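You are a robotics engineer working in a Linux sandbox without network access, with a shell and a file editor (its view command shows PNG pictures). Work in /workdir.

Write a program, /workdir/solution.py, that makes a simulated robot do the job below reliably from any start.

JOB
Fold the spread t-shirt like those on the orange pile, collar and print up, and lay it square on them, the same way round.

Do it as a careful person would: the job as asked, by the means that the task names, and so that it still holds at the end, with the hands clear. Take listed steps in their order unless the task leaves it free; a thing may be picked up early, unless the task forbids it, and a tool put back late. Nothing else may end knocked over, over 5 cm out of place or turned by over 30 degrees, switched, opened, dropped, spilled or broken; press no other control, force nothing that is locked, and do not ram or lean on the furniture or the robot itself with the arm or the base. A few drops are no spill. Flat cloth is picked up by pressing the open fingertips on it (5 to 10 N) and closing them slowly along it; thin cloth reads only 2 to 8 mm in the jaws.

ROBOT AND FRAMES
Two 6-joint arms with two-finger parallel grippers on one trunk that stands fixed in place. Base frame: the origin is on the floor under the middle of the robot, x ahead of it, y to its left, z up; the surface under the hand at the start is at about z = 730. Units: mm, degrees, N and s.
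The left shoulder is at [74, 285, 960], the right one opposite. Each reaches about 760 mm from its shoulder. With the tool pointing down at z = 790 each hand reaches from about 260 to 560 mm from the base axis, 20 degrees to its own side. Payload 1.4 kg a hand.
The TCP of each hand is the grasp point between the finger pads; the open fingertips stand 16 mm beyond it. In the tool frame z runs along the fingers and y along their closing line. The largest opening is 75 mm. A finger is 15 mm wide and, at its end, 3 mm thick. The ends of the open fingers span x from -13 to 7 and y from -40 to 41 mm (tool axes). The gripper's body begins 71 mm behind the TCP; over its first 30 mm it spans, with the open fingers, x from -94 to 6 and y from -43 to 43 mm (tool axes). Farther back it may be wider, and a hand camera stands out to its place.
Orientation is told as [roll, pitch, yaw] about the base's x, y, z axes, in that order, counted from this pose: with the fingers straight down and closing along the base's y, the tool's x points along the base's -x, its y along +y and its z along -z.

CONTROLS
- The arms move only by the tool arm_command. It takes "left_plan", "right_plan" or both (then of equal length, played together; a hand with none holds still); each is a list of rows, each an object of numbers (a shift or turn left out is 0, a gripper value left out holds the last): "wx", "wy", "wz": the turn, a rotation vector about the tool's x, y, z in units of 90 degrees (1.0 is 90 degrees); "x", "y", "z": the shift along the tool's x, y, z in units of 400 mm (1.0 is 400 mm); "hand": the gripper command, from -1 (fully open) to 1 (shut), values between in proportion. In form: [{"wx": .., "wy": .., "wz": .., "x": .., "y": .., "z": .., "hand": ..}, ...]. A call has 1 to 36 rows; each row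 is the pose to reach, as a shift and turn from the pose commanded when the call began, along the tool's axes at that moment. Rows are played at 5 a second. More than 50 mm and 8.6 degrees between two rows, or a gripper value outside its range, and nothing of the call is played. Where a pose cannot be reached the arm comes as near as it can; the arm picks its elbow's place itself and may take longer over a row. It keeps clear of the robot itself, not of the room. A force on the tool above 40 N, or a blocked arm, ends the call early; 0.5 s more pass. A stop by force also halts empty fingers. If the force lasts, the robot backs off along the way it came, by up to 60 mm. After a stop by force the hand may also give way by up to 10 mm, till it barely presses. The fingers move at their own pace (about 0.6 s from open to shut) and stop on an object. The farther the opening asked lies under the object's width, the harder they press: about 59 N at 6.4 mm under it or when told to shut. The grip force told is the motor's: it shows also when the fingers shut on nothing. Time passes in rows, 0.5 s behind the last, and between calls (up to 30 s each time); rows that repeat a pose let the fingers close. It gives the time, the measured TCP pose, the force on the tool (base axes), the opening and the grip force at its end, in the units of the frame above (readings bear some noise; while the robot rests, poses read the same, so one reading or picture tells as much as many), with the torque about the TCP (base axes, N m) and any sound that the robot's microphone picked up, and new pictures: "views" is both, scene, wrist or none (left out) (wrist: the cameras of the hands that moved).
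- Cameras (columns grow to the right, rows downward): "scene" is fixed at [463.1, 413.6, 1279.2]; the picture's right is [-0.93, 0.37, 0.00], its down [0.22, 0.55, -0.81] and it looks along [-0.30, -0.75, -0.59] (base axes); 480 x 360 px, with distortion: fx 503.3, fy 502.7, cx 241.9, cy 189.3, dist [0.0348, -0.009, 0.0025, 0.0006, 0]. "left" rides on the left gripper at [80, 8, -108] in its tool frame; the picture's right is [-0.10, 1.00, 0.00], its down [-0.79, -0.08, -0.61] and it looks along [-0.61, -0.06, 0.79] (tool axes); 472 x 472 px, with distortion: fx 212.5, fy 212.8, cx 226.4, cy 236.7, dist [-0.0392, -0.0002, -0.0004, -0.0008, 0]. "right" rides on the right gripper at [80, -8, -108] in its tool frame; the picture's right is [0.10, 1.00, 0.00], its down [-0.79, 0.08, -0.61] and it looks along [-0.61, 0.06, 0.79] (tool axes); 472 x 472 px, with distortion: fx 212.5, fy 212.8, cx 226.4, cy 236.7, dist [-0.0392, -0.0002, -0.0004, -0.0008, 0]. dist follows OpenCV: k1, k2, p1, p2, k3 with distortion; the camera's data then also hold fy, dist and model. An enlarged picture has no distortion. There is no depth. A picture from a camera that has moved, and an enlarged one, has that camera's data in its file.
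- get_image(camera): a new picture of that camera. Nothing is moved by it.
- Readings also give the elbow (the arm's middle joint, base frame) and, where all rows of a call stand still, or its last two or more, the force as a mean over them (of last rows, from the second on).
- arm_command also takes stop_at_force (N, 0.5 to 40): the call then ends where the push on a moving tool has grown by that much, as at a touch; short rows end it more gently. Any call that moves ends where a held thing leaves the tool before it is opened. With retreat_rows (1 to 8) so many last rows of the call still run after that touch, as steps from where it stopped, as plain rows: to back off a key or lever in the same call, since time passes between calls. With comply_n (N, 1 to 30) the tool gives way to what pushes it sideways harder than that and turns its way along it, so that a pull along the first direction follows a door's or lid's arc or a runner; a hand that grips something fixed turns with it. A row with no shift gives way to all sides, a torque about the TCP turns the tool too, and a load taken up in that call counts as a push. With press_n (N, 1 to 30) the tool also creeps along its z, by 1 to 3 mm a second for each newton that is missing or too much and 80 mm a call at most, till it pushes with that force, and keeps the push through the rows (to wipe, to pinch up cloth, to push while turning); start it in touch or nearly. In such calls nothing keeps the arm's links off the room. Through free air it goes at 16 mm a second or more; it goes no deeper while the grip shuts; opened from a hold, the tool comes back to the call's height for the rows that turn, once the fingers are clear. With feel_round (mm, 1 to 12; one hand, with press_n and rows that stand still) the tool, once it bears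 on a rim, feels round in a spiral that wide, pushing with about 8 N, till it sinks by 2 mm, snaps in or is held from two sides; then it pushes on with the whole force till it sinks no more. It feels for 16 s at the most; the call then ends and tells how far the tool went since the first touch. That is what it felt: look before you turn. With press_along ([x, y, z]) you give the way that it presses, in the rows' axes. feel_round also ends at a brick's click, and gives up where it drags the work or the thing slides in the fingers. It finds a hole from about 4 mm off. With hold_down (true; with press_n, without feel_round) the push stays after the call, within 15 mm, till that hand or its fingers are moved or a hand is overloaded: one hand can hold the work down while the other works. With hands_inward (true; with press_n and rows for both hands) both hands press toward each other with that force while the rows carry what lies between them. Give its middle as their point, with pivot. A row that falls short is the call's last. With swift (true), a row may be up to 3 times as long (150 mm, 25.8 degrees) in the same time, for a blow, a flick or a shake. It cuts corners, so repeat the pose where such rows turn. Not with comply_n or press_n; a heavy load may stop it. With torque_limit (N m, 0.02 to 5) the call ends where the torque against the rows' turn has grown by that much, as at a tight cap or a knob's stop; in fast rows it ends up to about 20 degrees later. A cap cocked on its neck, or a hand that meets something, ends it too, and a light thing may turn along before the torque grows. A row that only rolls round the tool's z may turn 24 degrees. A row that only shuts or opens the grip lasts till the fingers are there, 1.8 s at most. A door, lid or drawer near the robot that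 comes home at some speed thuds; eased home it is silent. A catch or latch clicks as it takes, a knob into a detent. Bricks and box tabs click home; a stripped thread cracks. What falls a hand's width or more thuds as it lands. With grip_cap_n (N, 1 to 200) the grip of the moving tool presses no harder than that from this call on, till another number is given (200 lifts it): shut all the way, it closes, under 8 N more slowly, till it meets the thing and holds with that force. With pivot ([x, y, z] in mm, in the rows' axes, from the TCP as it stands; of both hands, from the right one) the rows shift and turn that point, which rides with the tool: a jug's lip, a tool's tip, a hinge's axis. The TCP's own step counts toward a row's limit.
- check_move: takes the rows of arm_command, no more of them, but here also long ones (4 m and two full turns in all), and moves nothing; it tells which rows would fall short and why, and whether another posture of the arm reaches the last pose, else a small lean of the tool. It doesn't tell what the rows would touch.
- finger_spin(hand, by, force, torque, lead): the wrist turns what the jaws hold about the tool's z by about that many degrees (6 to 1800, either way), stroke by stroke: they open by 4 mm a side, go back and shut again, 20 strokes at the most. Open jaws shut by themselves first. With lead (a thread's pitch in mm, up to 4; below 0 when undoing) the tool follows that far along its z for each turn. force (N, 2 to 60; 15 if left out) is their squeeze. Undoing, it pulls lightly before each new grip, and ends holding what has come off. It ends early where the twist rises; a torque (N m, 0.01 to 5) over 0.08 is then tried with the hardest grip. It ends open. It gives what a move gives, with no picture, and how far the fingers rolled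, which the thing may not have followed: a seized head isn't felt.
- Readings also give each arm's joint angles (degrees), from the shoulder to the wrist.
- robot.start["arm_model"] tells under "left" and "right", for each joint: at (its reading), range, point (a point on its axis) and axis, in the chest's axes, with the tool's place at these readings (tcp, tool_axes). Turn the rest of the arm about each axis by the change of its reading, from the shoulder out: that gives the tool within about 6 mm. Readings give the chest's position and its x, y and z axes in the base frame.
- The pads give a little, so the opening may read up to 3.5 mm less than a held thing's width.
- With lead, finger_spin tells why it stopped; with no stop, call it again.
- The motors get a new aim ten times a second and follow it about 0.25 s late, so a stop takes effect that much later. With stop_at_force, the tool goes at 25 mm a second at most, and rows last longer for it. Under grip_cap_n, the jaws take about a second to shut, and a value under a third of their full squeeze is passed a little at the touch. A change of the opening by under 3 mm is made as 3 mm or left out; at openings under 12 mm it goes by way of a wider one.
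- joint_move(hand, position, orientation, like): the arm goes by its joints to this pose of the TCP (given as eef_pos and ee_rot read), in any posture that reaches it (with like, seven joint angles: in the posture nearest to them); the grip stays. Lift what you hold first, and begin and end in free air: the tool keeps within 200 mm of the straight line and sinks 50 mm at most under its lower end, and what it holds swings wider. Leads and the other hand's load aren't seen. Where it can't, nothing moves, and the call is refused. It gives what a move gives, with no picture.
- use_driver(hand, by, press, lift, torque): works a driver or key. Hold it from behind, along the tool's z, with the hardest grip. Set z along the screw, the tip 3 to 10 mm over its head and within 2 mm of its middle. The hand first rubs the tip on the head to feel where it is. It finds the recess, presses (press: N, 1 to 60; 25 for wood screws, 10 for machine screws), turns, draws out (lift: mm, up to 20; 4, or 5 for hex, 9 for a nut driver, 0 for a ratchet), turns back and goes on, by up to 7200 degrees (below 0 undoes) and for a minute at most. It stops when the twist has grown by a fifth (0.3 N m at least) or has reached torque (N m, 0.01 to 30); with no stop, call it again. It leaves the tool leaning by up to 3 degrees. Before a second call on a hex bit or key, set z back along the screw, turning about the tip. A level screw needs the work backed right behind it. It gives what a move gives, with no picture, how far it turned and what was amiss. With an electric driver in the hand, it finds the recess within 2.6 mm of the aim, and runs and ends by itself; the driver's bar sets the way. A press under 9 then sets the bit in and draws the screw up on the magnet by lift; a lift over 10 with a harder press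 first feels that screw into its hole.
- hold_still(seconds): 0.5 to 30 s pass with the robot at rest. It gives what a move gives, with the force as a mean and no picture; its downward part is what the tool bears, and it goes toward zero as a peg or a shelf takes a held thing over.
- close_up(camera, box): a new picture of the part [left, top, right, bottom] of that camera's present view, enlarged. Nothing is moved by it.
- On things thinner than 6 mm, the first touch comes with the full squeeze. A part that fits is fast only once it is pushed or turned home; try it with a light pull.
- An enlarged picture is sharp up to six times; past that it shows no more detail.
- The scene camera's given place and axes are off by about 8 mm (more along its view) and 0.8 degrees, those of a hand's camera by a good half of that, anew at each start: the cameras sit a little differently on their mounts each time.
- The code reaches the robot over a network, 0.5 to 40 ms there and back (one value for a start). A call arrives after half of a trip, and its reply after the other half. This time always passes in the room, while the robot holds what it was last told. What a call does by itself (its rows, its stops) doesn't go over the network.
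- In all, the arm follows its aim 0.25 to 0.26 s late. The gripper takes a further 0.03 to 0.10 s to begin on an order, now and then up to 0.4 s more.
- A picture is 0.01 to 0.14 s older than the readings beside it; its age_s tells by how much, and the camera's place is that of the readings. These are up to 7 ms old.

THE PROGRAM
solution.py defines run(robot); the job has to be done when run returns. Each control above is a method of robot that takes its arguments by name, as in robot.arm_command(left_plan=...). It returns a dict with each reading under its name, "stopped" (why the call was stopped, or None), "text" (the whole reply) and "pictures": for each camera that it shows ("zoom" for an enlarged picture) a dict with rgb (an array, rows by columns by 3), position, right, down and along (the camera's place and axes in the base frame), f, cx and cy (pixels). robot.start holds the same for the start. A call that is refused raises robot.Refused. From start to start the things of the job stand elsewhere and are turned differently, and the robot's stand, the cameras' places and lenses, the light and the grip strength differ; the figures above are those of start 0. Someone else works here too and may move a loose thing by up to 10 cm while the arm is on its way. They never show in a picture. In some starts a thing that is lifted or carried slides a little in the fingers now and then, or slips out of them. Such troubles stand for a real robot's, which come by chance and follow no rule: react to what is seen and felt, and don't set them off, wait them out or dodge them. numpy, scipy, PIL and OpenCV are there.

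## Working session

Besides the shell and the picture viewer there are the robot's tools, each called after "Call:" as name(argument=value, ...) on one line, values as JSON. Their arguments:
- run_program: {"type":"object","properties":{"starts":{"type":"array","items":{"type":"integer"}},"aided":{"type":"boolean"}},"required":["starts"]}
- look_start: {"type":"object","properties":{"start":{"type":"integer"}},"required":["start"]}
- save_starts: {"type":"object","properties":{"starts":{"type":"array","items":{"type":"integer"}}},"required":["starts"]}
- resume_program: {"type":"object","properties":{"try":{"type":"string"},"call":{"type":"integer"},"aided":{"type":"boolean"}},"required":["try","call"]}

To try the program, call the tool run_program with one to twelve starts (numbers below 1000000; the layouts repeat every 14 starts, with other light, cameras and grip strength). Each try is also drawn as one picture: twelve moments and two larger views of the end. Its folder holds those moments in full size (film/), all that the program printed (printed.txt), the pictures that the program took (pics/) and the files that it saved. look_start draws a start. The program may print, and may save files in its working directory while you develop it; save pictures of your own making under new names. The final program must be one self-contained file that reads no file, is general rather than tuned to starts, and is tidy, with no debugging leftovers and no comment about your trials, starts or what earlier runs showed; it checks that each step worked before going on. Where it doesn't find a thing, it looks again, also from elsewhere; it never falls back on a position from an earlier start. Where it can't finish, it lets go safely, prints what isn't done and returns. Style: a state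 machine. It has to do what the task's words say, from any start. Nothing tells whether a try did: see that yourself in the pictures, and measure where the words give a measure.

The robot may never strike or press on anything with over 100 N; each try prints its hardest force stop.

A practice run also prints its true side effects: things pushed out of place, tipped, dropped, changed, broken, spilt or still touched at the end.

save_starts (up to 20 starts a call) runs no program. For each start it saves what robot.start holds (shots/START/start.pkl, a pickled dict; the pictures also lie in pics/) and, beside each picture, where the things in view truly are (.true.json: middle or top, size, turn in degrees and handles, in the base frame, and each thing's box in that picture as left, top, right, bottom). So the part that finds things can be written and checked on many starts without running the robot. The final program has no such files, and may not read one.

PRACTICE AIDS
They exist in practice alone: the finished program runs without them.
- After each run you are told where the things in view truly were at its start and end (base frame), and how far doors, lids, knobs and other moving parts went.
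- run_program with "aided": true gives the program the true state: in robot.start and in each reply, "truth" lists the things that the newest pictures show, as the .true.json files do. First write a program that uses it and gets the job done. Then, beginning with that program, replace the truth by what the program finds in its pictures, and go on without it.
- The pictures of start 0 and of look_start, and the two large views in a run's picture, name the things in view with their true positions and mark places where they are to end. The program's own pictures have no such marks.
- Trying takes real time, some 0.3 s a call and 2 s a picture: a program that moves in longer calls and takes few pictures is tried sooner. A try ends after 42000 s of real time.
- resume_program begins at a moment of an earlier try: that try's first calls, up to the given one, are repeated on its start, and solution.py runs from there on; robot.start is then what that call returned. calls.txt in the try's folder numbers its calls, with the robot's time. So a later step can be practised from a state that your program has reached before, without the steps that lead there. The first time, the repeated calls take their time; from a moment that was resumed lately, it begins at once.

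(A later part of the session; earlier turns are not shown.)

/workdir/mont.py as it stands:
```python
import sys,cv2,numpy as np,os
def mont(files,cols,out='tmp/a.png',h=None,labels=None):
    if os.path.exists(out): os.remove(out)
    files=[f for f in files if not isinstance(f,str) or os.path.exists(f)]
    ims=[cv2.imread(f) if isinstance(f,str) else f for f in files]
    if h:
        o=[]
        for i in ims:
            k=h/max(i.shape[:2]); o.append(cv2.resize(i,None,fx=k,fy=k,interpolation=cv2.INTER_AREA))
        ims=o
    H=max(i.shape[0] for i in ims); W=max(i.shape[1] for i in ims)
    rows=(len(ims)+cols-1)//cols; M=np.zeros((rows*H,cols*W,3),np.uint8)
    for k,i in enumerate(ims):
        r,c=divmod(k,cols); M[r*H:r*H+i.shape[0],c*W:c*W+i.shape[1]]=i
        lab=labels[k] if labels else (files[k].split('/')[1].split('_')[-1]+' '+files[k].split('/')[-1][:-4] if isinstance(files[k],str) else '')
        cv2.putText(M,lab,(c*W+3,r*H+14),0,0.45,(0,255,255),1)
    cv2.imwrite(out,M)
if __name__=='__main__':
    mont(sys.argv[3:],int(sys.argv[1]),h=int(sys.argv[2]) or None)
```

```bash
cd /workdir && cat p5_job.py
```

```text
# ---------------------------------------------------------------- the job

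PILE_TOP = TABLE + 60
PILE_FORM = [187.0, 166.0, PILE_TOP - 4]
SQUARE = np.array([(-1, -1), (1, -1), (1, 1), (-1, 1)]) * 90.0
WIDTH, DEPTH, THICKNESS = 170.0, 182.0, 30.0  # of the folded shirt
FOLD = WIDTH / 2
TOLERANCE = 25.0
SURVEY_SPOTS = [(440, 30), (490, 110), (400, -50)]
PILE_SPOTS = [(360, -420), (460, -320), (330, -550)]
MOST_DRAGS, MOST_SETBACKS = 8, 5

# Sliding the spread shirt: the middle of its weight, its radius of gyration, and where a fingertip may drag it.
MIDDLE, GYRATION = np.array([185.0, 0.0]), 140.0
DRAG_SPOTS = [(50, 35), (60, 100), (100, 160), (125, 195), (170, 115), (235, 115), (300, 115), (365, 115), (365, 40)]
READY_ANGLE = 42.0

# Turning it over: the grips on the fold line, and the hands' way as (x, z) on either side of y = WORK_Y.
FLIP_GRIPS, FLIP_OPENING = {"left": (368.0, FOLD + 5), "right": (60.0, FOLD + 5)}, 50.0
WORK_Y = 105.0
HANG = (222.0, 1045.0)
LAY = [(245.0, 1022.0), (400.0, 895.0), (510.0, 785.0), (552.0, 748.0)]

# A grip on an edge: its place, the edge's outward direction, the hand's yaw, how far in it bites,
# the angle by which the outer finger dips below the inner one, and how far friction holds the hand back.
Edge = namedtuple("Edge", "uv outward yaw bite dip lag", defaults=[0.0, 0.0])
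# The point of the shirt that a hand holds, and how far off the expected place that hand saw the shirt.
Hold = namedtuple("Hold", "uv offset")
EDGE_OPENING = 48.0
SIDE_EDGES = {"left": Edge(np.array([370.0, HALF_BODY]), 90, 0, 27), "right": Edge(np.array([130.0, 221.4]), 58, -32, 30)}
SIDE_LOOP = {"left": 8.0, "right": 14.0}  # cloth taken up by the fold's round

# Halving: the grips on the shoulders, with v counted from the side fold.
SHOULDER_EDGES = {"left": Edge(np.array([20.0, -7.0]), 135, -135, 22, 3, 10), "right": Edge(np.array([20.0, 7.0]), 220, -50, 22)}
# Yaw, tilt and roll that keep the hands apart while they hold both shoulders.
WAITING = (-15, 42, -15)
RISING = {"left": (-25, 33, -10), "right": (30, 14, 22)}
ALOFT = {"left": (5, 15, -33), "right": (18, 24, 30)}
LANDING = {"left": (3, 20, -30), "right": (20, 28, 30)}
# The shoulders' way, as distance from the hem and height: the draw, on to the top of the arc, and down.
DRAW, ARC_UP, ARC_DOWN, LANDED = (292, 110), [(185, 110), (140, 112)], [(95, 98), (60, 62)], (32, 20)
HEM_Y = 100.0  # the hem is drawn this far, into both hands' reach
LEAD = {"left": -5.0, "right": 5.0}  # each hand's pull along the strip in the draw
SPREAD = {"left": 5.0, "right": -17.0}  # each hand's pull across the strip, which keeps it taut

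# Carrying: the bite on the fold, then the way as place, height, twist and roll of the hand.
BITE_ROLL, BITE_SLIDE, BITE_DEPTH, BITE_CLEARANCE = 40.0, 32.0, 18.0, 4.0
# Places count from the pile's collar, heights from the table; the twist is a share of the whole turn.
CARRYING = [((-105, -160), 35, 0.1, 35), ((-125, -45), 50, 0.55, 18), ((-80, 7), 112, 0.95, -10), ((-20, 7), 140, 1, -15)]
# Places count from the last one, heights from the pile's top.
LAYING = [((-124, 7), 85, -10), ((-59, 7), 55, 12), ((-20, 7), 26, 35), ((0, 7), 18, 40)]
TRAIL = 4.0  # degrees by which the shirt trails the turning hand

# Smoothing: where on the laid shirt each stroke begins, and its direction.
STROKES = [((125, 10), 90), ((125, -10), -90), ((65, 14), 100), ((65, -14), -100)]
STROKE_OPENING, STROKE_HEIGHT, STROKE_FORCE, STROKE_ROLL = 15.0, 6.0, 5.0, 8.0

# The form that each state works on, its nominal sizes, and the directions in which it may lie.
FORMS = {"shift": (spread_shape, [], range(-180, 180, 6)),
         "side": (flipped_shape, [FOLD] * 2, range(60, 121, 6)),
         "halve": (strip_shape, [FOLD] * 4, range(60, 121, 6)),
         "carry": (folded_shape, [DEPTH, WIDTH, CLOTH + 12], range(-204, -59, 6))}
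LEFT_TO_DO = {**dict.fromkeys(("survey", "shift", "flip"), "the shirt is not folded"),
              **dict.fromkeys(("side", "halve"), "the shirt is only partly folded"),
              "carry": "the folded shirt is not on the pile",
              **dict.fromkeys(("smooth", "inspect"), "the shirt does not lie smooth and square on the pile")}


def attitude(yaw, skew, tilt, roll):
    return tool(yaw + skew, 0, roll) @ turn([0, -tilt, 0])


def dragged(pose, spots, moves, steps=8):
    """Middle and direction of the spread shirt after a fingertip has dragged each spot by each move."""
    finger, middle = np.array(spots, float), np.tile(place(pose, MIDDLE), (len(spots), 1))
    angle, step = np.full(len(spots), pose[2]), moves / steps
    for _ in range(steps):
        arm = finger - middle
        spin = (arm[:, 0] * step[:, 1] - arm[:, 1] * step[:, 0]) / (GYRATION ** 2 + (arm ** 2).sum(1))
        c, s = np.cos(spin), np.sin(spin)
        finger = finger + step
        middle = finger - np.c_[c * arm[:, 0] - s * arm[:, 1], s * arm[:, 0] + c * arm[:, 1]]
        angle = angle + np.degrees(spin)
    return middle, angle


def find_folded(view, form):
    """The folded shirt of about this form that a view shows print up, or None; the print tells which end is which."""
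    pose = search([view], *folded_shape(np.r_[0, 0, 0, form]), range(0, 360, 10), 6.0)[0]
    middle = place(pose, (form[0] / 2, 0))
    ink = view.ink(middle, form[2])
    if ink is None:
        return None
    angle = wrap(pose[2] + 90 * np.round(wrap(bearing(ink - middle) - pose[2]) / 90))
    return np.r_[middle - heading(angle) * form[0] / 2, angle, form]


class Job:
    """The state machine: each state is a method that returns the name of the next."""

    def __init__(self, robot):
        self.hands = Hands(robot)
        self.arms = self.hands.arms
        self.first = self.hands.views(robot.start)
        self.shape, self.shirt = spread_shape, None
        self.pile = self.pile_middle = None
        self.drags, self.setbacks = 0, []

    def step(self, state):
        """Carry out one state; trouble leads to recover, and too much of it to give_up."""
        try:
            return getattr(self, state)()
        except (Trouble, self.hands.robot.Refused) as trouble:
            print(f"{state}: {trouble}")
            self.note("TROUBLE", trouble)
            self.setbacks.append(state)
            if state == "give_up":
                return None
            return "recover" if len(self.setbacks) < MOST_SETBACKS else "give_up"

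    def note(self, *things):
        pass

    def note_look(self, *cameras):
        pass

    # ------------------------------------------------------------ seeing

    def look_at(self, sights):
        """Pictures from each hand's (point, yaw, distance)."""
        poses = {side: self.arms[side].viewing(*sight) for side, sight in sights.items()}
        self.hands.go(poses, dict.fromkeys(poses, OPEN), rest=1)
        return self.hands.look(*poses)

    def overview(self, middle, distance=400.0):
        x, y = np.clip(middle, (380, -60), (500, 120))
        return self.look_at({"left": (at((x, y + 150), CLOTH), -10, distance),
                             "right": (at((x, y - 150), CLOTH), 10, distance)}) + self.hands.look("scene")

    def without_pile(self, views):
        for view in views:
            for z in (TABLE, PILE_TOP):
                view.ignore(self.pile_middle + SQUARE, z)
        return views

    def outline(self, shirt=None):
        return self.shape(self.shirt if shirt is None else shirt)

    def middle(self):
        polygon = self.outline()[0]
        return (polygon.min(0) + polygon.max(0)) / 2

    def locate(self, views, spread, swing=18):
        """Find the shirt in the form that it should have by now, and measure that form."""
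        guess = self.shirt.copy()
        if likeness(views, *self.outline()) < 0.6:
            form = self.outline(np.r_[0, 0, 0, guess[3:]])
            guess[:3] = search(views, *form, guess[2] + np.arange(-swing, swing + 1, 6))[0]
        shirt = fit(self.shape, guess, spread, views, rough=20.0)[0]
        like = likeness(views, *self.outline(shirt))
        self.note("located", shirt, like, likeness(views, *self.outline()))
        if like < 0.6:
            raise Trouble("the shirt does not look as it should")
        self.shirt = shirt

    def track(self, view):
        """The shirt's pose as one hand's camera sees it from close by, leaving out what the other hand holds up."""
        form = self.shirt[3:]
        self.without_pile([view])
        holding = [arm for arm in self.arms.values() if arm.holds]
        for arm in holding:
            view.ignore(place(np.r_[arm.tip[:2], self.shirt[2]], SQUARE), CLOTH)
        pose = fit(lambda p: self.shape(np.r_[p, form]), self.shirt[:3], (7, 7, 1.5), [view])[0]
        like = likeness([view], *self.outline(np.r_[pose, form]), reach=280)
        self.note("tracked", view.arm.side, pose - self.shirt[:3], like)
        if like < 0.45 and not holding:
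            raise Trouble("the shirt has been moved")
        return np.r_[pose, form]

    def pile_view(self, middle, second=False):
        return self.look_at({"right": (at(middle, PILE_TOP), *((-50, 270) if second else (0, 340)))})[0]

    def find_pile(self):
        """Measure the pile's top shirt, looking first where the pile was last seen."""
        for spot in ([] if self.pile is None else [self.pile_middle]) + PILE_SPOTS:
            views = [self.pile_view(spot)]
            views[0].ignore(*self.outline())
            guess = find_folded(views[0], PILE_FORM)
            if guess is None:
                continue
            views.append(self.pile_view(place(guess, (guess[3] / 2, 0)), second=True))
            views[1].ignore(*self.outline())
            pile = fit(folded_shape, guess, [20, 20, 10, 10, 10, 2], views)[0]
            self.note("pile", pile, likeness(views, *folded_shape(pile)))
            if likeness(views, *folded_shape(pile)) > 0.75:
                self.pile, self.pile_middle = pile, place(pile, (pile[3] / 2, 0))
                return
        raise Trouble("the pile is not to be seen")

    def find_laid(self):
        """Measure the shirt that has been laid on the pile; it lies higher than those below, and so looks larger."""
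        views = [self.pile_view(self.pile_middle), self.pile_view(self.pile_middle, second=True)]
        guess = find_folded(views[0], self.pile[3:] + (0, 0, THICKNESS))
        if guess is None:
            raise Trouble("no print shows on top of the pile")
        rise = fit(folded_shape, guess, [20, 20, 8, 1, 1, 40], views, rough=20.0)[0][5] - self.pile[5]
        laid = fit(folded_shape, guess, [20, 20, 8, 15, 15, 1], views, rough=20.0)[0]
        self.note("laid", laid - self.pile, rise, likeness(views, *folded_shape(laid)))
        if rise < THICKNESS / 2 or likeness(views, *folded_shape(laid)) < 0.7:
            raise Trouble("no folded shirt has come to lie on the pile")
        return laid

    def find_hem(self, hem):
        """The frame at the middle of the hem, as the left hand sees it while the shoulders hang over it."""
        def end(p):
            return place(p, [(-300, -p[3]), (0, -p[3]), (0, p[3]), (-300, p[3])]), CLOTH + 6

        view, half = self.hands.look("left")[0], self.shirt[[4, 6]].mean()
        view.keep_edges(place(hem, [(-120, -half - 45), (50, -half - 45), (50, half + 45), (-120, half + 45)]), CLOTH)
        found, _, agree = fit(end, np.r_[hem, half], [15, 18, 4, 3], [view], rough=20.0)
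        self.note("hem", found[:3], found[:3] - hem, agree, len(view.edge))
        return found[:3] if agree[0] > 0.7 else hem

    # ------------------------------------------------------------ handling

    def approach(self, side, pose):
        p, R = pose
        return [self.arms[side].holding(p + R @ FINGERTIP + UP * lift, R) for lift in (HOVER + 40, HOVER)]

    def hover(self, poses):
        """Bring the open hands over these poses; returns each one's picture."""
        if not all(poses.values()):
            raise Trouble("the shirt lies out of reach")
        self.hands.move({side: self.approach(side, pose) for side, pose in poses.items()}, dict.fromkeys(poses, OPEN), rest=1)
        return dict(zip(poses, self.hands.look(*poses)))

    def pinch(self, poses, opening, slides):
        """Press the fingertips on the cloth and close them along it, each hand sliding as told meanwhile.

        Returns where the fingertips' middle lay before.
        """
        self.hands.go({side: raised(pose, 48) for side, pose in poses.items()}, dict.fromkeys(poses, opening))
        self.hands.press(poses, PINCH_FORCE)
        like = max(likeness([view], *self.outline(), reach=280) for view in self.without_pile(self.hands.look(*poses)))
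        self.note("pressed", like)
        if like < 0.4:
            raise Trouble("the shirt has been moved")
        before = {side: self.arms[side].tip[:2] for side in poses}
        shares = np.linspace(0, 1, 6)[1:]
        self.hands.slide({side: np.outer(shares, at(slides[side], 0)) for side in poses},
                         dict.fromkeys(poses, opening * (1 - shares)))
        self.hands.grip(dict.fromkeys(poses, SHUT))
        self.note_look(*poses)
        return before

    def check_hold(self, sides, complaint="the cloth slipped from the fingers"):
        if not all(self.arms[side].holds for side in sides):
            raise Trouble(complaint)

    def sweep_in(self, edges):
        """Pinch the cloth at its edge: one finger bears on it, the other sweeps the edge in from the table."""
        def poses_at(points):
            return {side: self.arms[side].touching(at(points[side] + outward[side] * (EDGE_OPENING / 2 - edge.bite), CLOTH),
                                                   wrap(self.shirt[2] + edge.yaw),
                                                   roll=edge.dip * np.sign(wrap(edge.yaw - edge.outward)))
                    for side, edge in edges.items()}

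        outward = {side: heading(self.shirt[2] + edge.outward) for side, edge in edges.items()}
        points = {side: place(self.shirt, edge.uv) for side, edge in edges.items()}
        poses, offsets = poses_at(points), {}
        for side, view in self.hover(poses).items():
            point = place(self.track(view), edges[side].uv)
            offsets[side] = point - points[side]
            points[side] = point + outward[side] * (view.border(point, outward[side], CLOTH) or 0)
        poses = {side: pose or poses[side] for side, pose in poses_at(points).items()}
        middles = self.pinch(poses, EDGE_OPENING, {side: -outward[side] * (EDGE_OPENING / 2 + edge.lag) for side, edge in edges.items()})
        return {side: Hold(local(self.shirt, middles[side] - outward[side] * EDGE_OPENING / 2 - offsets[side]), offsets[side])
                for side in edges}

    def take_edges(self, edges, thickness):
        """Take these edges; a hand that has caught less than this thickness of cloth tries again."""
        holds = self.sweep_in(edges)
        for more in (3, 6):
            again = {side: edge._replace(bite=edge.bite + more, dip=3, lag=10 + more) for side, edge in edges.items()
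< truncated lines 286-337 >
...)})

    def bite(self):
        """Slide one finger under the fold of the halved shirt and close the other on it from above."""
        arm, yaw, out = self.arms["right"], self.shirt[2] + 90, heading(self.shirt[2])
        across, spot = tool(yaw, 0, BITE_ROLL)[:, 1] * OPEN / 2, place(self.shirt, (self.shirt[3] + 15, 0))
        if depth_in(folded_shape(self.pile)[0], [spot])[0] > -35:
            raise Trouble("the fold lies too close to the pile")
        pose = arm.touching(at(spot, TABLE + 1) + across, yaw, roll=BITE_ROLL)
        self.track(self.hover({"right": pose})["right"])
        self.hands.go({"right": raised(pose, 45)})
        self.hands.press({"right": pose}, 3.0)
        skimming = raised(pose, arm.tip[2] - (pose[0] + pose[1] @ FINGERTIP)[2] + BITE_CLEARANCE)
        self.hands.go({"right": raised(skimming, 12)})
        self.hands.go({"right": skimming})
        self.note_look("right")
        self.hands.go({"right": (skimming[0] - at(out, 0) * BITE_SLIDE, skimming[1])}, step=12.0)
        shares = np.linspace(0, 1, 7)[1:]
        p, R = arm.goal
        self.hands.send({"right": arm.aims([(p - across * (1, 1, 0.75) * share, R) for share in shares])},
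                        {"right": OPEN * (1 - shares)})
        self.hands.grip({"right": SHUT})
        self.note_look("right")
        arm.goal = arm.pose
        self.check_hold(["right"], "the fingers did not catch the fold")

    def stroke(self, start, direction):
        """Smooth the laid shirt: one finger holds it down while the other, a little higher, brushes outward."""
        arm, sign = self.arms["right"], 1 if direction % 360 < 180 else -1
        pose = arm.touching(at(start, PILE_TOP + STROKE_HEIGHT), direction % 180 - 90, roll=sign * STROKE_ROLL)
        if pose is None:
            return
        p, R = pose
        widths = np.linspace(STROKE_OPENING, OPEN, 7)[1:]
        self.hands.go({"right": raised((p, R), 55)}, {"right": STROKE_OPENING})
        self.hands.press({"right": (p, R)}, STROKE_FORCE)
        self.hands.slide({"right": [sign * R[:, 1] * (width - STROKE_OPENING) / 2 for width in widths]}, {"right": widths})
        self.hands.go({"right": raised(arm.goal, 55)}, step=28.0)

    def let_go(self):
        """Set down what is held, open the hands and take them up and apart."""
        def move_tips(shifts):
            self.hands.go({side: self.arms[side].holding(self.arms[side].tip + shift, self.arms[side].goal[1])
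                           for side, shift in shifts.items()}, step=25.0)

        def drop(tip):
            over_pile = self.pile is not None and np.linalg.norm(tip[:2] - self.pile_middle) < 190
            return UP * min((PILE_TOP if over_pile else TABLE) + 30 - tip[2], 3)

        holding = {side: drop(arm.tip) for side, arm in self.arms.items() if arm.opening < 10}
        if holding:
            move_tips(holding)
            self.hands.grip(dict.fromkeys(holding, 40.0))
        for level, apart in ((TABLE + 70, 0), (PILE_TOP + 110, 50)):
            move_tips({side: (0, sign * apart, max(level - self.arms[side].tip[2], 0)) for side, sign in zip(SIDES, (1, -1))})
        self.hands.reset()
        self.hands.go(PARK, dict.fromkeys(SIDES, OPEN))

    # ------------------------------------------------------------ states

    def survey(self):
        first, self.first = self.first, []
        for spot in SURVEY_SPOTS:
            views = self.overview(spot)
            pose = search(views, mirrored(PATTERN), CLOTH, range(-180, 180, 6))[0]
            self.shirt = fit(spread_shape, pose, [40, 40, 10], views, rough=20.0)[0]
            self.note("spread", self.shirt, likeness(views, *self.outline()))
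            if likeness(views, *self.outline()) > 0.5:
                break
        else:
            raise Trouble("no spread shirt is to be seen")
        x, y = np.clip(place(self.shirt, MIDDLE), (380, -60), (480, 120))
        views += self.look_at({"left": (at((x, y + 130), CLOTH), -70, 340), "right": (at((x, y - 130), CLOTH), 70, 340)})
        views += self.look_at({"left": (at((x + 60, y + 150), CLOTH), 35, 280),
                               "right": (at((x - 40, y - 150), CLOTH), -30, 280)})
        self.shirt, errors, agree = fit(spread_shape, self.shirt, [40, 40, 10], first + views, learn=True)
        self.note("calibrated", self.shirt, agree, *errors.values())
        if any(share < 0.6 for share, view in zip(agree, first + views) if view.arm and len(view.edge) > 60):
            raise Trouble("the pictures of the shirt do not agree")
        for arm, error in errors.items():
            arm.error = error
            arm.goal = arm.pose
        self.find_pile()
        return "shift"

    def shift(self):
        self.locate(self.without_pile(self.overview(self.middle())), [40, 40, 10], swing=60)
        if self.ready_to_flip():
            return "flip"
        middle = place(self.shirt, MIDDLE)
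        goal = np.array([np.clip(middle[0], 445, 470), max(np.clip(middle[1], 0, 100), self.pile_middle[1] + 360)])
        spots = np.array([(u, v * sign) for u, v in DRAG_SPOTS for sign in (1, -1)], float)
        moves = np.array([heading(a) * d for a in range(0, 360, 10) for d in range(40, 281, 20)])
        uv, move = np.repeat(spots, len(moves), 0), np.tile(moves, (len(spots), 1))
        xy = place(self.shirt, uv)
        ends, angles = dragged(self.shirt, xy, move)
        length = np.linalg.norm(move, axis=1)
        pushing = ((mirrored(PATTERN)[:, None] - uv) * local(np.r_[0, 0, self.shirt[2]], move)).sum(2).max(0) / length
        cost = ((((ends - goal) / [18, 45]) ** 2).sum(1) + (wrap(angles - READY_ANGLE) / 7) ** 2
                + (length / 120) ** 2 + (pushing / 90) ** 2)
        self.drags += 1
        for k in np.argsort(cost)[:400 if self.drags <= MOST_DRAGS else 0]:
            for side, arm in self.arms.items():
                yaw = bearing(xy[k] + move[k] / 2 - arm.base[:2])
                route = [arm.touching(at(xy[k] + move[k] * share, CLOTH), yaw, 34) for share in (0, 0.5, 1)]
                if all(route) and min(p[0] for p, _ in route) > 265:
                    self.note("drag", side, uv[k], move[k], ends[k], angles[k], cost[k])
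                    self.drag(side, route)
                    self.shirt = np.r_[place(np.r_[ends[k], angles[k]], -MIDDLE), angles[k]]
                    return "shift"
        raise Trouble("the shirt cannot be slid within reach")

    def flip(self):
        poses = self.flip_poses(dict.fromkeys(SIDES, self.shirt))
        closer = self.flip_poses({side: self.track(view) for side, view in self.hover(poses).items()})
        self.pinch({side: closer[side] or poses[side] for side in SIDES}, FLIP_OPENING, dict.fromkeys(SIDES, (0, 0)))
        self.check_hold(SIDES, "the fingers did not catch the cloth")
        left, right = (self.arms[side].tip[:2] for side in SIDES)
        middle, angle, half = (left + right) / 2, bearing(left - right), np.linalg.norm(left - right) / 2 + 1.5

        def follow(stations, **pace):
            self.hands.move({side: [self.arms[side].holding(at(xy + sign * half * heading(yaw), z), tool(yaw))
                                    for xy, z, yaw in stations] for side, sign in zip(SIDES, (1, -1))}, **pace)
            self.check_hold(SIDES)

        hang = np.array([HANG[0], WORK_Y])
        follow([(middle, 790, angle)], step=25.0)
        follow([(middle + (hang - middle) * share, z, angle + (90 - angle) * spun)
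                for share, z, spun in ((0, 900, 0.2), (0.2, 1000, 0.6), (0.5, HANG[1], 0.9), (1, HANG[1], 1))], step=32.0, rest=2)
        self.note_look("scene")
        follow([(np.array([x, WORK_Y]), z, 90) for x, z in LAY], step=27.0)
        self.release(45.0, lift=10.0)
        self.shape = flipped_shape
        self.shirt = np.array([LAY[-1][0] + 27 - FOLD, WORK_Y - 215, 90, FOLD, FOLD])
        return "side"

    def side(self):
        self.locate(self.without_pile(self.overview((400, self.middle()[1]))), [30, 30, 8, 15, 15])
        top, bottom = np.clip(WIDTH - self.shirt[3:5] - (0, 4), FOLD - 9, (FOLD + 5, FOLD + 2))
        holds = self.take_edges(SIDE_EDGES, 1.0)
        self.shirt[:2] += np.mean([self.arms[side].tip[:2] - place(self.shirt, uv) - offset
                                   for side, (uv, offset) in holds.items()], axis=0)
        routes = {}
        for side, edge in SIDE_EDGES.items():
            u, v = edge.uv - heading(edge.outward) * edge.bite
            fold = top + (bottom - top) * u / LENGTH + SIDE_LOOP[side]
            routes[side] = [self.arms[side].holding(
                at(place(self.shirt, (u, fold + (v - fold) * np.cos(a))), CLOTH + 14 * a / np.pi + max(v - fold, 35) * 0.75 * np.sin(a)),
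                tool(self.shirt[2] + edge.yaw * np.cos(a))) for a in np.radians([40, 65, 90, 115, 140, 160, 180])]
        self.hands.move(routes, step=25.0)
        self.release(36.0, heading(self.shirt[2] - 90) * 40)
        self.shape, self.shirt = strip_shape, np.r_[self.shirt, top, bottom]
        return "halve"

    def halve(self):
        self.locate(self.without_pile(self.overview(self.middle())), [20, 20, 5, 8, 8, 20, 20])
        top, bottom = (self.shirt[5:7] - self.shirt[3:5]) / 2
        width = self.shirt[3:7].sum() / 2
        holds = self.take_shoulders()
        self.note("grips", *[x for hold in holds.values() for x in hold])
        shoulders = np.mean([hold.uv[0] for hold in holds.values()])
        line = np.r_[place(self.shirt, (0, top)), self.shirt[2] + np.degrees((bottom - top) / LENGTH)]
        draw = LENGTH - (HEM_Y - line[1]) / heading(line[2])[1]
        hem = np.r_[place(line, (LENGTH - draw, 0)), line[2]]

        def station(side, back, height, attitudes, lead=0):
            """A hand that holds the cloth nearer to the collar keeps farther from the fold, so that both sides are taut."""
            u, v = holds[side].uv
            back, height = (back, height) + unit(np.array([back - DEPTH, height])) * (shoulders - u + lead * LEAD[side])
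            return self.arms[side].holding(at(place(hem, (-back, v - top + SPREAD[side])), CLOTH + height),
                                           attitude(hem[2] - 90, *attitudes[side]))

        def follow(stations, **pace):
            self.hands.move({side: [station(side, *point) for point in stations] for side in SIDES}, step=25.0, **pace)
            self.check_hold(SIDES)

        lifted = LENGTH - draw - shoulders + 15
        follow([(lifted, 35, RISING, 1), ((lifted + DRAW[0]) / 2, DRAW[1] * 0.7, ALOFT, 1), (*DRAW, ALOFT, 1), (*DRAW, ALOFT, 1)]
               + [(*point, ALOFT) for point in ARC_UP], rest=1)
        hem = self.find_hem(hem)
        follow([(*point, ALOFT) for point in ARC_DOWN] + [(*LANDED, LANDING)])
        self.release(36.0, heading(hem[2]) * 15, 25.0)
        self.shape = folded_shape
        self.shirt = np.r_[hem[:2], hem[2] - 180, DEPTH, width + 4, CLOTH + 12]
        self.hands.go({"left": self.arms["left"].holding(self.arms["left"].tip + (0, 150, 60), tool(-10))})
        self.hands.go({"left": PARK["left"]})
        return "carry"

    def carry(self):
        self.find_pile()
        views = [view for yaw, ahead in ((0, 0), (45, 40))
                 for view in self.look_at({"right": (at(place(self.shirt, (DEPTH / 2 + ahead, 0)), CLOTH), yaw, 290)})]
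        self.locate(self.without_pile(views), [20, 20, 5, 12, 8, 1])
        self.bite()
        arm = self.arms["right"]
        yaw, spin = self.shirt[2] + 90, wrap(self.pile[2] - self.shirt[2]) - TRAIL
        self.note("bite", *((self.shirt[3], 0) + local(self.shirt, arm.tip[:2]) * (-1, 1)))
        route = ([(arm.tip[:2] + heading(self.shirt[2]) * 25, 25, 0, BITE_ROLL)]
                 + [(place(self.pile, uv), *rest) for uv, *rest in CARRYING])
        self.hands.move({"right": [arm.holding(at(xy, TABLE + z), tool(yaw + spin * share, 0, roll)) for xy, z, share, roll in route]},
                        step=28.0, rest=1)
        self.check_hold(["right"])
        self.note_look("right", "scene")

        def laying(uv, z, most):
            """The hand rolls toward the robot no farther than the robot's stand allows."""
            tip = at(place(self.pile, np.add(uv, (self.pile[3] - BITE_DEPTH, 0))), PILE_TOP + z)
            for roll in np.arange(most, -36, -5):
                R = tool(yaw + spin, 0, roll)
                if arm.clears(tip - R @ FINGERTIP, R):
                    break
            return arm.holding(tip, R)

        self.hands.move({"right": [laying(*point) for point in LAYING]}, step=20.0)
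        self.note_look("right", "scene")
        self.hands.grip({"right": 40.0})
        p, R = arm.goal
        back = p + R @ FINGERTIP - R[:, 2] * 40 + at(heading(self.pile[2]), 0) * 8
        self.hands.move({"right": [arm.holding(back, R), arm.holding(back + UP * 90, R)]}, step=20.0)
        return "smooth"

    def smooth(self):
        laid = self.find_laid()
        for uv, direction in STROKES:
            self.stroke(place(laid, uv), laid[2] + direction)
        return "inspect"

    def inspect(self):
        laid = self.find_laid()
        self.hands.go(PARK)
        self.note_look("scene")
        top, below = (local(self.pile, folded_shape(shirt)[0]) for shirt in (laid, self.pile))
        edges = np.abs(np.r_[top.min(0) - below.min(0), top.max(0) - below.max(0)]).max()
        size = np.abs(laid[3:5] - self.pile[3:5]).max()
        verdict = "Done" if max(edges, size) <= TOLERANCE else "Not done neatly"
        print(f"{verdict}: the shirt lies on the pile, its size off by {size:.0f} mm and its edges by up to {edges:.0f} mm")
        return None

    def recover(self):
        """Let go, see what form the shirt is in, and go on from there."""
        self.let_go()
        if self.pile is None:
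            return "survey"
        for spot in SURVEY_SPOTS:
            views, found = self.without_pile(self.overview(spot)), []
            for state, (shape, sizes, angles) in FORMS.items():
                shirt = np.r_[search(views, *shape(np.r_[0, 0, 0, sizes]), angles)[0], sizes]
                shirt = fit(shape, shirt, [20, 20, 6] + [8] * len(sizes), views, rough=20.0)[0]
                found.append((likeness(views, *shape(shirt)), state, shape, shirt))
            self.note("forms", *[(state, round(like, 2)) for like, state, _, _ in found])
            like, state, shape, shirt = max(found, key=lambda entry: entry[0])
            if like > 0.75:
                self.shape, self.shirt = shape, shirt
                return state
        return "inspect" if {"carry", "smooth", "inspect"} & set(self.setbacks) else "give_up"

    def give_up(self):
        print("Not done:", next(LEFT_TO_DO[state] for state in reversed(self.setbacks) if state in LEFT_TO_DO))
        self.let_go()
        return None


def run(robot):
    job, state = Job(robot), "survey"
    while state:
        state = job.step(state)
```

```bash
cd /workdir && sed -n 280,340p p5_job.py; cat p4_motion.py
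```

```text
    def take_edges(self, edges, thickness):
        """Take these edges; a hand that has caught less than this thickness of cloth tries again."""
        holds = self.sweep_in(edges)
        for more in (3, 6):
            again = {side: edge._replace(bite=edge.bite + more, dip=3, lag=10 + more) for side, edge in edges.items()
                     if self.arms[side].opening < thickness}
            if again:
                self.note("again", *again)
                self.hands.grip(dict.fromkeys(again, EDGE_OPENING))
                self.hands.go({side: raised(self.arms[side].goal, 40) for side in again}, step=25.0)
                holds.update(self.sweep_in(again))
        self.check_hold(edges, "the fingers did not catch the cloth")
        return holds

    def take_shoulders(self):
        """Take the strip by both shoulders: the left hand first, which then leans back to make room for the right."""
        def take(side, fold):
            edge = SHOULDER_EDGES[side]
            return self.take_edges({side: edge._replace(uv=edge.uv + (0, fold))}, 1.5)

        left = self.arms["left"]
        self.hands.go({"right": PARK["right"]})
        holds = take("left", self.shirt[5])
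        self.hands.go({"left": left.holding(left.tip + UP * 14, attitude(self.shirt[2] - 90, *WAITING))})
        return {**holds, **take("right", -self.shirt[3])}

    def release(self, opening, sweep=(0, 0), lift=0.0):
        """Let go with both hands, brush over what was pinched so that it falls flat, and rise."""
        self.check_hold(SIDES)
        self.note_look(*SIDES, "scene")
        self.hands.grip(dict.fromkeys(SIDES, opening))
        goals = {side: arm.goal for side, arm in self.arms.items()}
        self.hands.move({side: [self.arms[side].holding(p + R @ FINGERTIP + at(np.multiply(sweep, share), z), R)
                                for share, z in ((0.5, lift), (1, lift), (1.1, 35), (0.5, 110))]
                         for side, (p, R) in goals.items()}, step=28.0)

    def drag(self, side, route):
        other = SIDES[side == "left"]
        self.hands.go({side: raised(route[0], HOVER), other: PARK[other]}, {side: SHUT})
        self.hands.press({side: route[0]}, 4.0)
        arm = self.arms[side]
        depth = arm.told[0][2] - arm.nudged(*route[0], -arm.error[:6])[0][2]
        told = [arm.nudged(*raised(pose, depth), -arm.error[:6]) for pose in route[1:]]
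        self.hands.send(subdivide({side: arm.told}, {side: told}, 22.0, 7.5))
        arm.goal = route[-1]
        self.hands.go({side: raised(route[-1], HOVER)}, step=35.0)

    def flip_poses(self, shirts):
        return {side: self.arms[side].touching(at(place(shirt, FLIP_GRIPS[side]), CLOTH), wrap(shirt[2]))
                for side, shirt in shirts.items()}

    def ready_to_flip(self):
        poses = self.flip_poses(dict.fromkeys(SIDES, self.shirt))
        if not all(poses.values()) or gap(self.arms, poses) < 45 or any(R[2, 2] > -0.92 for _, R in poses.values()):
            return False
        closer = {side: (p + (0, inward, 0), R) for (side, (p, R)), inward in zip(poses.items(), (-10, 10))}
        return self.hands.possible({side: self.approach(side, pose) + [pose] for side, pose in closer.items()})

    def bite(self):
        """Slide one finger under the fold of the halved shirt and close the other on it from above."""

# ---------------------------------------------------------------- motion

OPEN, SHUT = 75.0, 0.0
HOVER = 85.0
PINCH_FORCE = 7.0
PARK = {"left": (np.array([310.0, 430.0, 990.0]), tool(0, 5)), "right": (np.array([310.0, -430.0, 990.0]), tool(0, 5))}


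def raised(pose, lift):
    return pose[0] + UP * lift, pose[1]


def subdivide(starts, routes, step, spin):
    """Rows through the routes' poses, the same number for each hand, none longer than step and spin."""
    paths, last = {side: [] for side in routes}, dict(starts)
    for poses in zip(*routes.values()):
        legs = {side: (p - last[side][0], turn_of(last[side][1].T @ R)) for side, (p, R) in zip(routes, poses)}
        count = max(max(np.linalg.norm(shift) / step, np.linalg.norm(w) / spin) for shift, w in legs.values())
        for side, (shift, w) in legs.items():
            p, R = last[side]
            shares = np.linspace(0, 1, max(1, int(np.ceil(count))) + 1)[1:]
            paths[side] += [(p + shift * share, R @ turn(w * share)) for share in shares]
        last = dict(zip(routes, poses))
    return paths


class Hands:
    """Both arms, moved through true poses in the base frame."""

    def __init__(self, robot):
        self.robot = robot
        self.arms = {side: Arm(side, robot.start) for side in SIDES}

    def views(self, reply):
        return [View(picture, self.arms.get(name)) for name, picture in reply["pictures"].items()]

    def look(self, *cameras):
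        return [view for camera in cameras for view in self.views(self.robot.get_image(camera=camera))]

    def send(self, paths, openings=None):
        """Command these poses row by row; an opening is one width or a width for each row."""
        count = len(next(iter(paths.values())))
        for first in range(0, count, 36):
            plans = {side: [self.arms[side].row(*pose) for pose in path[first:first + 36]]
                     for side, path in paths.items()}
            for side, opening in (openings or {}).items():
                for row, width in zip(plans[side], np.broadcast_to(opening, count)[first:]):
                    row["hand"] = float(1 - 2 * width / OPEN)
            reply = self.robot.arm_command(**{side + "_plan": plan for side, plan in plans.items()})
            for arm in self.arms.values():
                arm.read(reply)
            ended_early = reply["stopped"] or next((key for key in reply if "out of reach" in key), None)
            for side, path in paths.items():
                self.arms[side].told = self.arms[side].reading if ended_early else path[first:first + 36][-1]
            if ended_early:
                for side in paths:
                    self.arms[side].goal = self.arms[side].pose
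                raise Trouble(ended_early)

    def move(self, routes, openings=None, step=42.0, spin=7.5, rest=0):
        """Go through each hand's poses in straight lines."""
        paths = subdivide({side: self.arms[side].goal for side in routes}, routes, step, spin)
        aims = {side: self.arms[side].aims(path + path[-1:] * rest) for side, path in paths.items()}
        for side, route in routes.items():
            self.arms[side].goal = route[-1]
        self.send(subdivide({side: self.arms[side].told for side in routes}, aims, 49.0, 8.4), openings)

    def possible(self, routes):
        """True if the robot itself sees no trouble in going through these poses."""
        plans = {side + "_plan": [arm.row(*arm.nudged(*pose, -arm.error[:6])) for pose in routes[side]]
                 for side, arm in self.arms.items()}
        return "fall short" not in self.robot.check_move(**plans)["text"]

    def go(self, poses, openings=None, **pace):
        self.move({side: [pose] for side, pose in poses.items()}, openings, **pace)

    def reset(self):
        """Command each arm, in free air, to where it reads, so that its commanded pose is known exactly."""
        for side, arm in self.arms.items():
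            p, R = arm.told = arm.reading
            orientation = Rotation.from_matrix(R @ tool(0).T).as_euler("xyz", degrees=True)
            arm.read(self.robot.joint_move(hand=side, position=p.tolist(), orientation=orientation.tolist(), like=arm.angles))
            arm.goal = arm.pose

    def grip(self, openings):
        self.send({side: [self.arms[side].told] * np.size(width) for side, width in openings.items()}, openings)

    def slide(self, shifts, openings):
        """Shift hands that bear on something, a row for each shift, without changing their push."""
        paths = {side: [(self.arms[side].told[0] + shift, self.arms[side].told[1]) for shift in rows] for side, rows in shifts.items()}
        for side, rows in shifts.items():
            self.arms[side].goal = self.arms[side].goal[0] + rows[-1], self.arms[side].goal[1]
        self.send(paths, openings)

    def press(self, poses, force):
        """Come down from above onto these poses and bear on what lies there with about this force."""
        self.go({side: raised(pose, 25) for side, pose in poses.items()}, step=28.0)
        self.go({side: raised(pose, 12) for side, pose in poses.items()})
        arms = [self.arms[side] for side in poses]
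        idle = {arm: np.clip(arm.force[2], -1, 3) for arm in arms}
        aims = {arm.side: arm.aims([raised(poses[arm.side], 3)]) for arm in arms}
        for arm in arms:
            arm.goal = poses[arm.side]
            aims[arm.side].append(arm.bearing_down(aims[arm.side][0], force))
        for _ in range(4):
            self.send(subdivide({arm.side: arm.told for arm in arms}, aims, 12.0, 4.0))
            short = {arm: np.clip(force + idle[arm] - arm.force[2], -4, 4) for arm in arms}
            if max(map(abs, short.values())) < 2.0:
                break
            aims = {arm.side: [arm.bearing_down(arm.told, 0.8 * short[arm])] for arm in arms}
```

```bash
cd /workdir && cat t31.py; cat wrap.py; cat tmp/sol_024.py; ls runs | tail -30; ls runs/025_start102 runs/025_start102/pics | head -80
```

```text
# end views of a clean run from pics/: top view before and after smoothing (t31.py RUN top|oblique|bundle)
import sys,glob,json,cv2,numpy as np
from core import *
from show import top
from mont import mont
run,kind=sys.argv[1:3]; ims=[];lab=[]
def pic(f):
    d=json.load(open(f[:-3]+'json')); d['rgb']=cv2.imread(f)[...,::-1].copy(); v=View(d); v.raw=d['rgb']; return v
for d in sorted(glob.glob(f'runs/{run}_start*'),key=lambda d:int(d.split('start')[1])):
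    s=d.split('start')[1]
    if len(sys.argv)>3 and s not in sys.argv[3:]: continue
    fs=sorted(glob.glob(d+'/pics/*_right.png'))
    if kind=='oblique':
        ims.append(cv2.resize(pic(fs[-1]).raw[:260,90:370,::-1],None,fx=1.15,fy=1.15,interpolation=cv2.INTER_CUBIC)); lab.append(s)
    elif kind=='top':
        p=pic(fs[-9]); g=find_folded(p,PILE_FORM); g=fit(folded_shape,g,[20,20,10,10,10,1],[p])[0]; c=place(g,(g[3]/2,0))
        for f in (fs[-4],fs[-2]):
            im=top([pic(f)],816,c[0]-140,c[0]+140,c[1]-135,c[1]+135,1.25)
            P=folded_shape(g)[0]; cv2.polylines(im,[np.c_[(c[1]+135-P[:,1])/1.25,(c[0]+140-P[:,0])/1.25].astype(np.int32)],True,(255,255,0)); ims.append(im); lab.append(s)
    else:
        ims.append(pic(fs[-7]).raw[:260,90:370,::-1]); lab.append(s)
mont(ims,6 if kind=='top' else 4,labels=lab)
"""Development wrapper: logs, pickles and variants around core.py."""
import os, pickle, time, traceback, glob, re, shutil
import numpy as np, cv2
import core
np.set_printoptions(precision=1,suppress=True,linewidth=200)
def log(*a):
    with open('log.txt','a') as f: print(*[round(float(x),2) if isinstance(x,float) else x for x in a],file=f)
class Spy:
    def __init__(s,robot): s.r=robot; s.start=robot.start; s.Refused=robot.Refused; s.job=None; s.state='start'; s.n=0; s.k=0; s.trace=[]; s.t0=time.time(); s.last=robot.start; s.keep(robot.start)
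    def keep(s,rep):
        for name,pic in (rep.get('pictures') or {}).items():
            d={k:v for k,v in rep.items() if k not in('pictures','text','arm_model')}; d['cam']=name
            d['pic']=dict(pic,rgb=cv2.imencode('.png',pic['rgb'][...,::-1])[1])
            if s.job: d['error']={h:a.error.copy() for h,a in s.job.arms.items()}
            pickle.dump(d,open('v_%03d_%s_%s.pkl'%(s.k,s.state,name),'wb')); s.k+=1
        for t in rep.get('truth') or []:
            if 'neck' in t:
                now=np.r_[t['centre'],t['top_z'],t['neck'],np.ravel([c[:2] for c in t['own_corners']])].astype(int)
                if np.abs(now-s.__dict__.get('tr',0)).max()>2: s.tr=now; log('      T mid',now[:3],'top',now[3],'neck',now[4:7],'hem',now[7:11],'slv',now[11:])
                break
    def __getattr__(s,name):
        f=getattr(s.r,name)
        def call(**kw):
            s.n+=1
            try: rep=f(**kw)
            except s.Refused as e: log('REFUSED',name,e); raise
            if name=='get_image': pass
            elif name=='check_move': log('  check',rep['text'][:200]); return rep
            elif name=='joint_move': log('  joint_move',kw['hand'],rep['stopped'])
            else:
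                out=[]
                for h in core.SIDES:
                    if h+'_plan' in kw:
                        a=s.job.arms[h]; r=kw[h+'_plan'][-1]; p,R=a.told
                        told=(p+R@np.array([r['x'],r['y'],r['z']])*400,R@core.turn(np.array([r['wx'],r['wy'],r['wz']])*90))
                        a.read(rep); s.trace.append(dict(n=s.n,state=s.state,side=h,told=told,before=a.told,reading=a.reading,goal=a.goal,pose=a.pose,F=rep[h+'_force'],M=rep[h+'_wrist_torque'],press='press_n' in kw,rows=len(kw[h+'_plan']),op=rep[h+'_opening'],stop=rep['stopped']))
                        out.append('%s tip%s err%s told%s F%s op %.1f/%.0f'%(h[0],a.tip.round().astype(int).tolist(),(a.pose[0]-a.goal[0]).round().astype(int).tolist(),(told[0]-a.reading[0]).round().astype(int).tolist(),np.round(rep[h+'_force']).astype(int).tolist(),rep[h+'_opening'],rep[h+'_grip_force']))
                log('  #%d t%.1f r%d %s%s'%(s.n,rep['time_s'],time.time()-s.t0,'P ' if 'press_n' in kw else '',' | '.join(out).replace(', ',',')),'STOP '+rep['stopped'] if rep['stopped'] else '')
                pickle.dump(s.trace,open('trace.pkl','wb'))
            s.last={**{k:v for k,v in s.last.items() if k not in('pictures','truth')},**rep}; s.keep(s.last)
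            return rep
        return call
def key(rep): return '%.1f_%.1f_%.1f'%(rep['time_s'],rep['left_eef_pos'][0],rep['right_eef_pos'][0])
def main(robot,vary=None,until=None):
    start=int(re.search(r'start(\d+)',os.getcwd()).group(1)); shutil.copy(core.__file__,'core_used.py')
    if vary: log('variant',vary(start))
    core.Job.note=lambda self,*a: log('  >',*a); core.Job.note_look=lambda self,*c: self.hands.look(*c)
    spy=Spy(robot); state='survey'
    if robot.start['time_s']>1:
        saved=[pickle.load(open(f,'rb')) for f in glob.glob('/workdir/runs/*_start%d/state_*.pkl'%start)]
        t,state,blob=min(saved,key=lambda d:abs(d[0]-robot.start['time_s'])); job=pickle.loads(blob); job.hands.robot=spy; log('resumed',t,robot.start['time_s'],state)
    else: job=core.Job(spy)
    spy.job=job; n=0
    try:
        while state and state!=until and n<40:
            log('==',state,'after call',spy.n); spy.state=state; n+=1
            job.hands.robot=None; pickle.dump((spy.last['time_s'],state,pickle.dumps(job)),open('state_%02d_%s.pkl'%(n,state),'wb')); job.hands.robot=spy
            state=job.step(state) if hasattr(job,'step') else getattr(job,state)()
    except Exception as e:
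        log(traceback.format_exc()); print(state,repr(e)[:150])
    print('end',state,'t=%.0f real=%.0f'%(spy.last['time_s'],time.time()-spy.t0))
import sys; sys.path.insert(0,'/workdir')
import wrap, core
def C(over=0,tw=0,end=0):
    k=1+tw/90
    return dict(CARRYING=[((-105,-160),35,.1,35),((-125,-50+over),50,.55*k,18),((-80,over*1.2),112,.95*k,-10),((-20,over),140,k,-15)],
                LAYING=[((-124,over*.4),85,-(tw+end)/2,-10),((-59,0),55,-end,12),((-20,0),26,-end,35),((0,0),18,-end,40)])
Cs=[C(0,4,4),C(14),C(0,14,0)]
S=[dict(),dict(STROKES=[((145,8),90),((145,-8),-90),((100,16),95),((100,-16),-95),((55,20),100),((55,-20),-100)])]
V={k:{**Cs[k%3],**S[k//3%2]} for k in range(14)}
D={k:getattr(core,k) for v in V.values() for k in v}
def vary(s):
    v=V.get(s%14,{})
    for k,x in {**D,**v}.items(): setattr(core,k,x)
    return s%14%3, s%14//3%2
def run(robot): wrap.main(robot,vary)
023_start61
023_start73
023_start76
023_start78
023_start79
023_start80
024_start30
024_start87
024_start88
024_start89
024_start90
024_start91
024_start92
024_start93
024_start94
024_start95
024_start96
024_start97
025_start100
025_start101
025_start102
025_start103
025_start104
025_start105
025_start106
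025_start107
025_start108
025_start109
025_start110
025_start111
runs/025_start102:
calls.txt
film
film.png
pics
printed.txt
solution.py

runs/025_start102/pics:
000_left.json
000_left.png
000_right.json
000_right.png
000_scene.json
000_scene.png
002_left.json
002_left.png
003_right.json
003_right.png
004_scene.json
004_scene.png
006_left.json
006_left.png
007_right.json
007_right.png
010_left.json
010_left.png
011_right.json
011_right.png
013_right.json
013_right.png
015_right.json
015_right.png
018_left.json
018_left.png
019_right.json
019_right.png
020_scene.json
020_scene.png
030_left.json
030_left.png
031_right.json
031_right.png
032_scene.json
032_scene.png
035_left.json
035_left.png
036_right.json
036_right.png
042_left.json
042_left.png
043_right.json
043_right.png
056_left.json
056_left.png
057_right.json
057_right.png
058_scene.json
058_scene.png
060_left.json
060_left.png
061_right.json
061_right.png
068_left.json
068_left.png
069_right.json
069_right.png
079_left.json
079_left.png
080_right.json
080_right.png
081_scene.json
081_scene.png
085_left.json
085_left.png
090_left.json
090_left.png
097_right.json
097_right.png
102_right.json
```

```bash
cd /workdir && python t31.py 025 top && cp tmp/a.png tmp/top025.png && python t31.py 025 oblique && cp tmp/a.png tmp/obl025.png
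```

```text
(no output)
```

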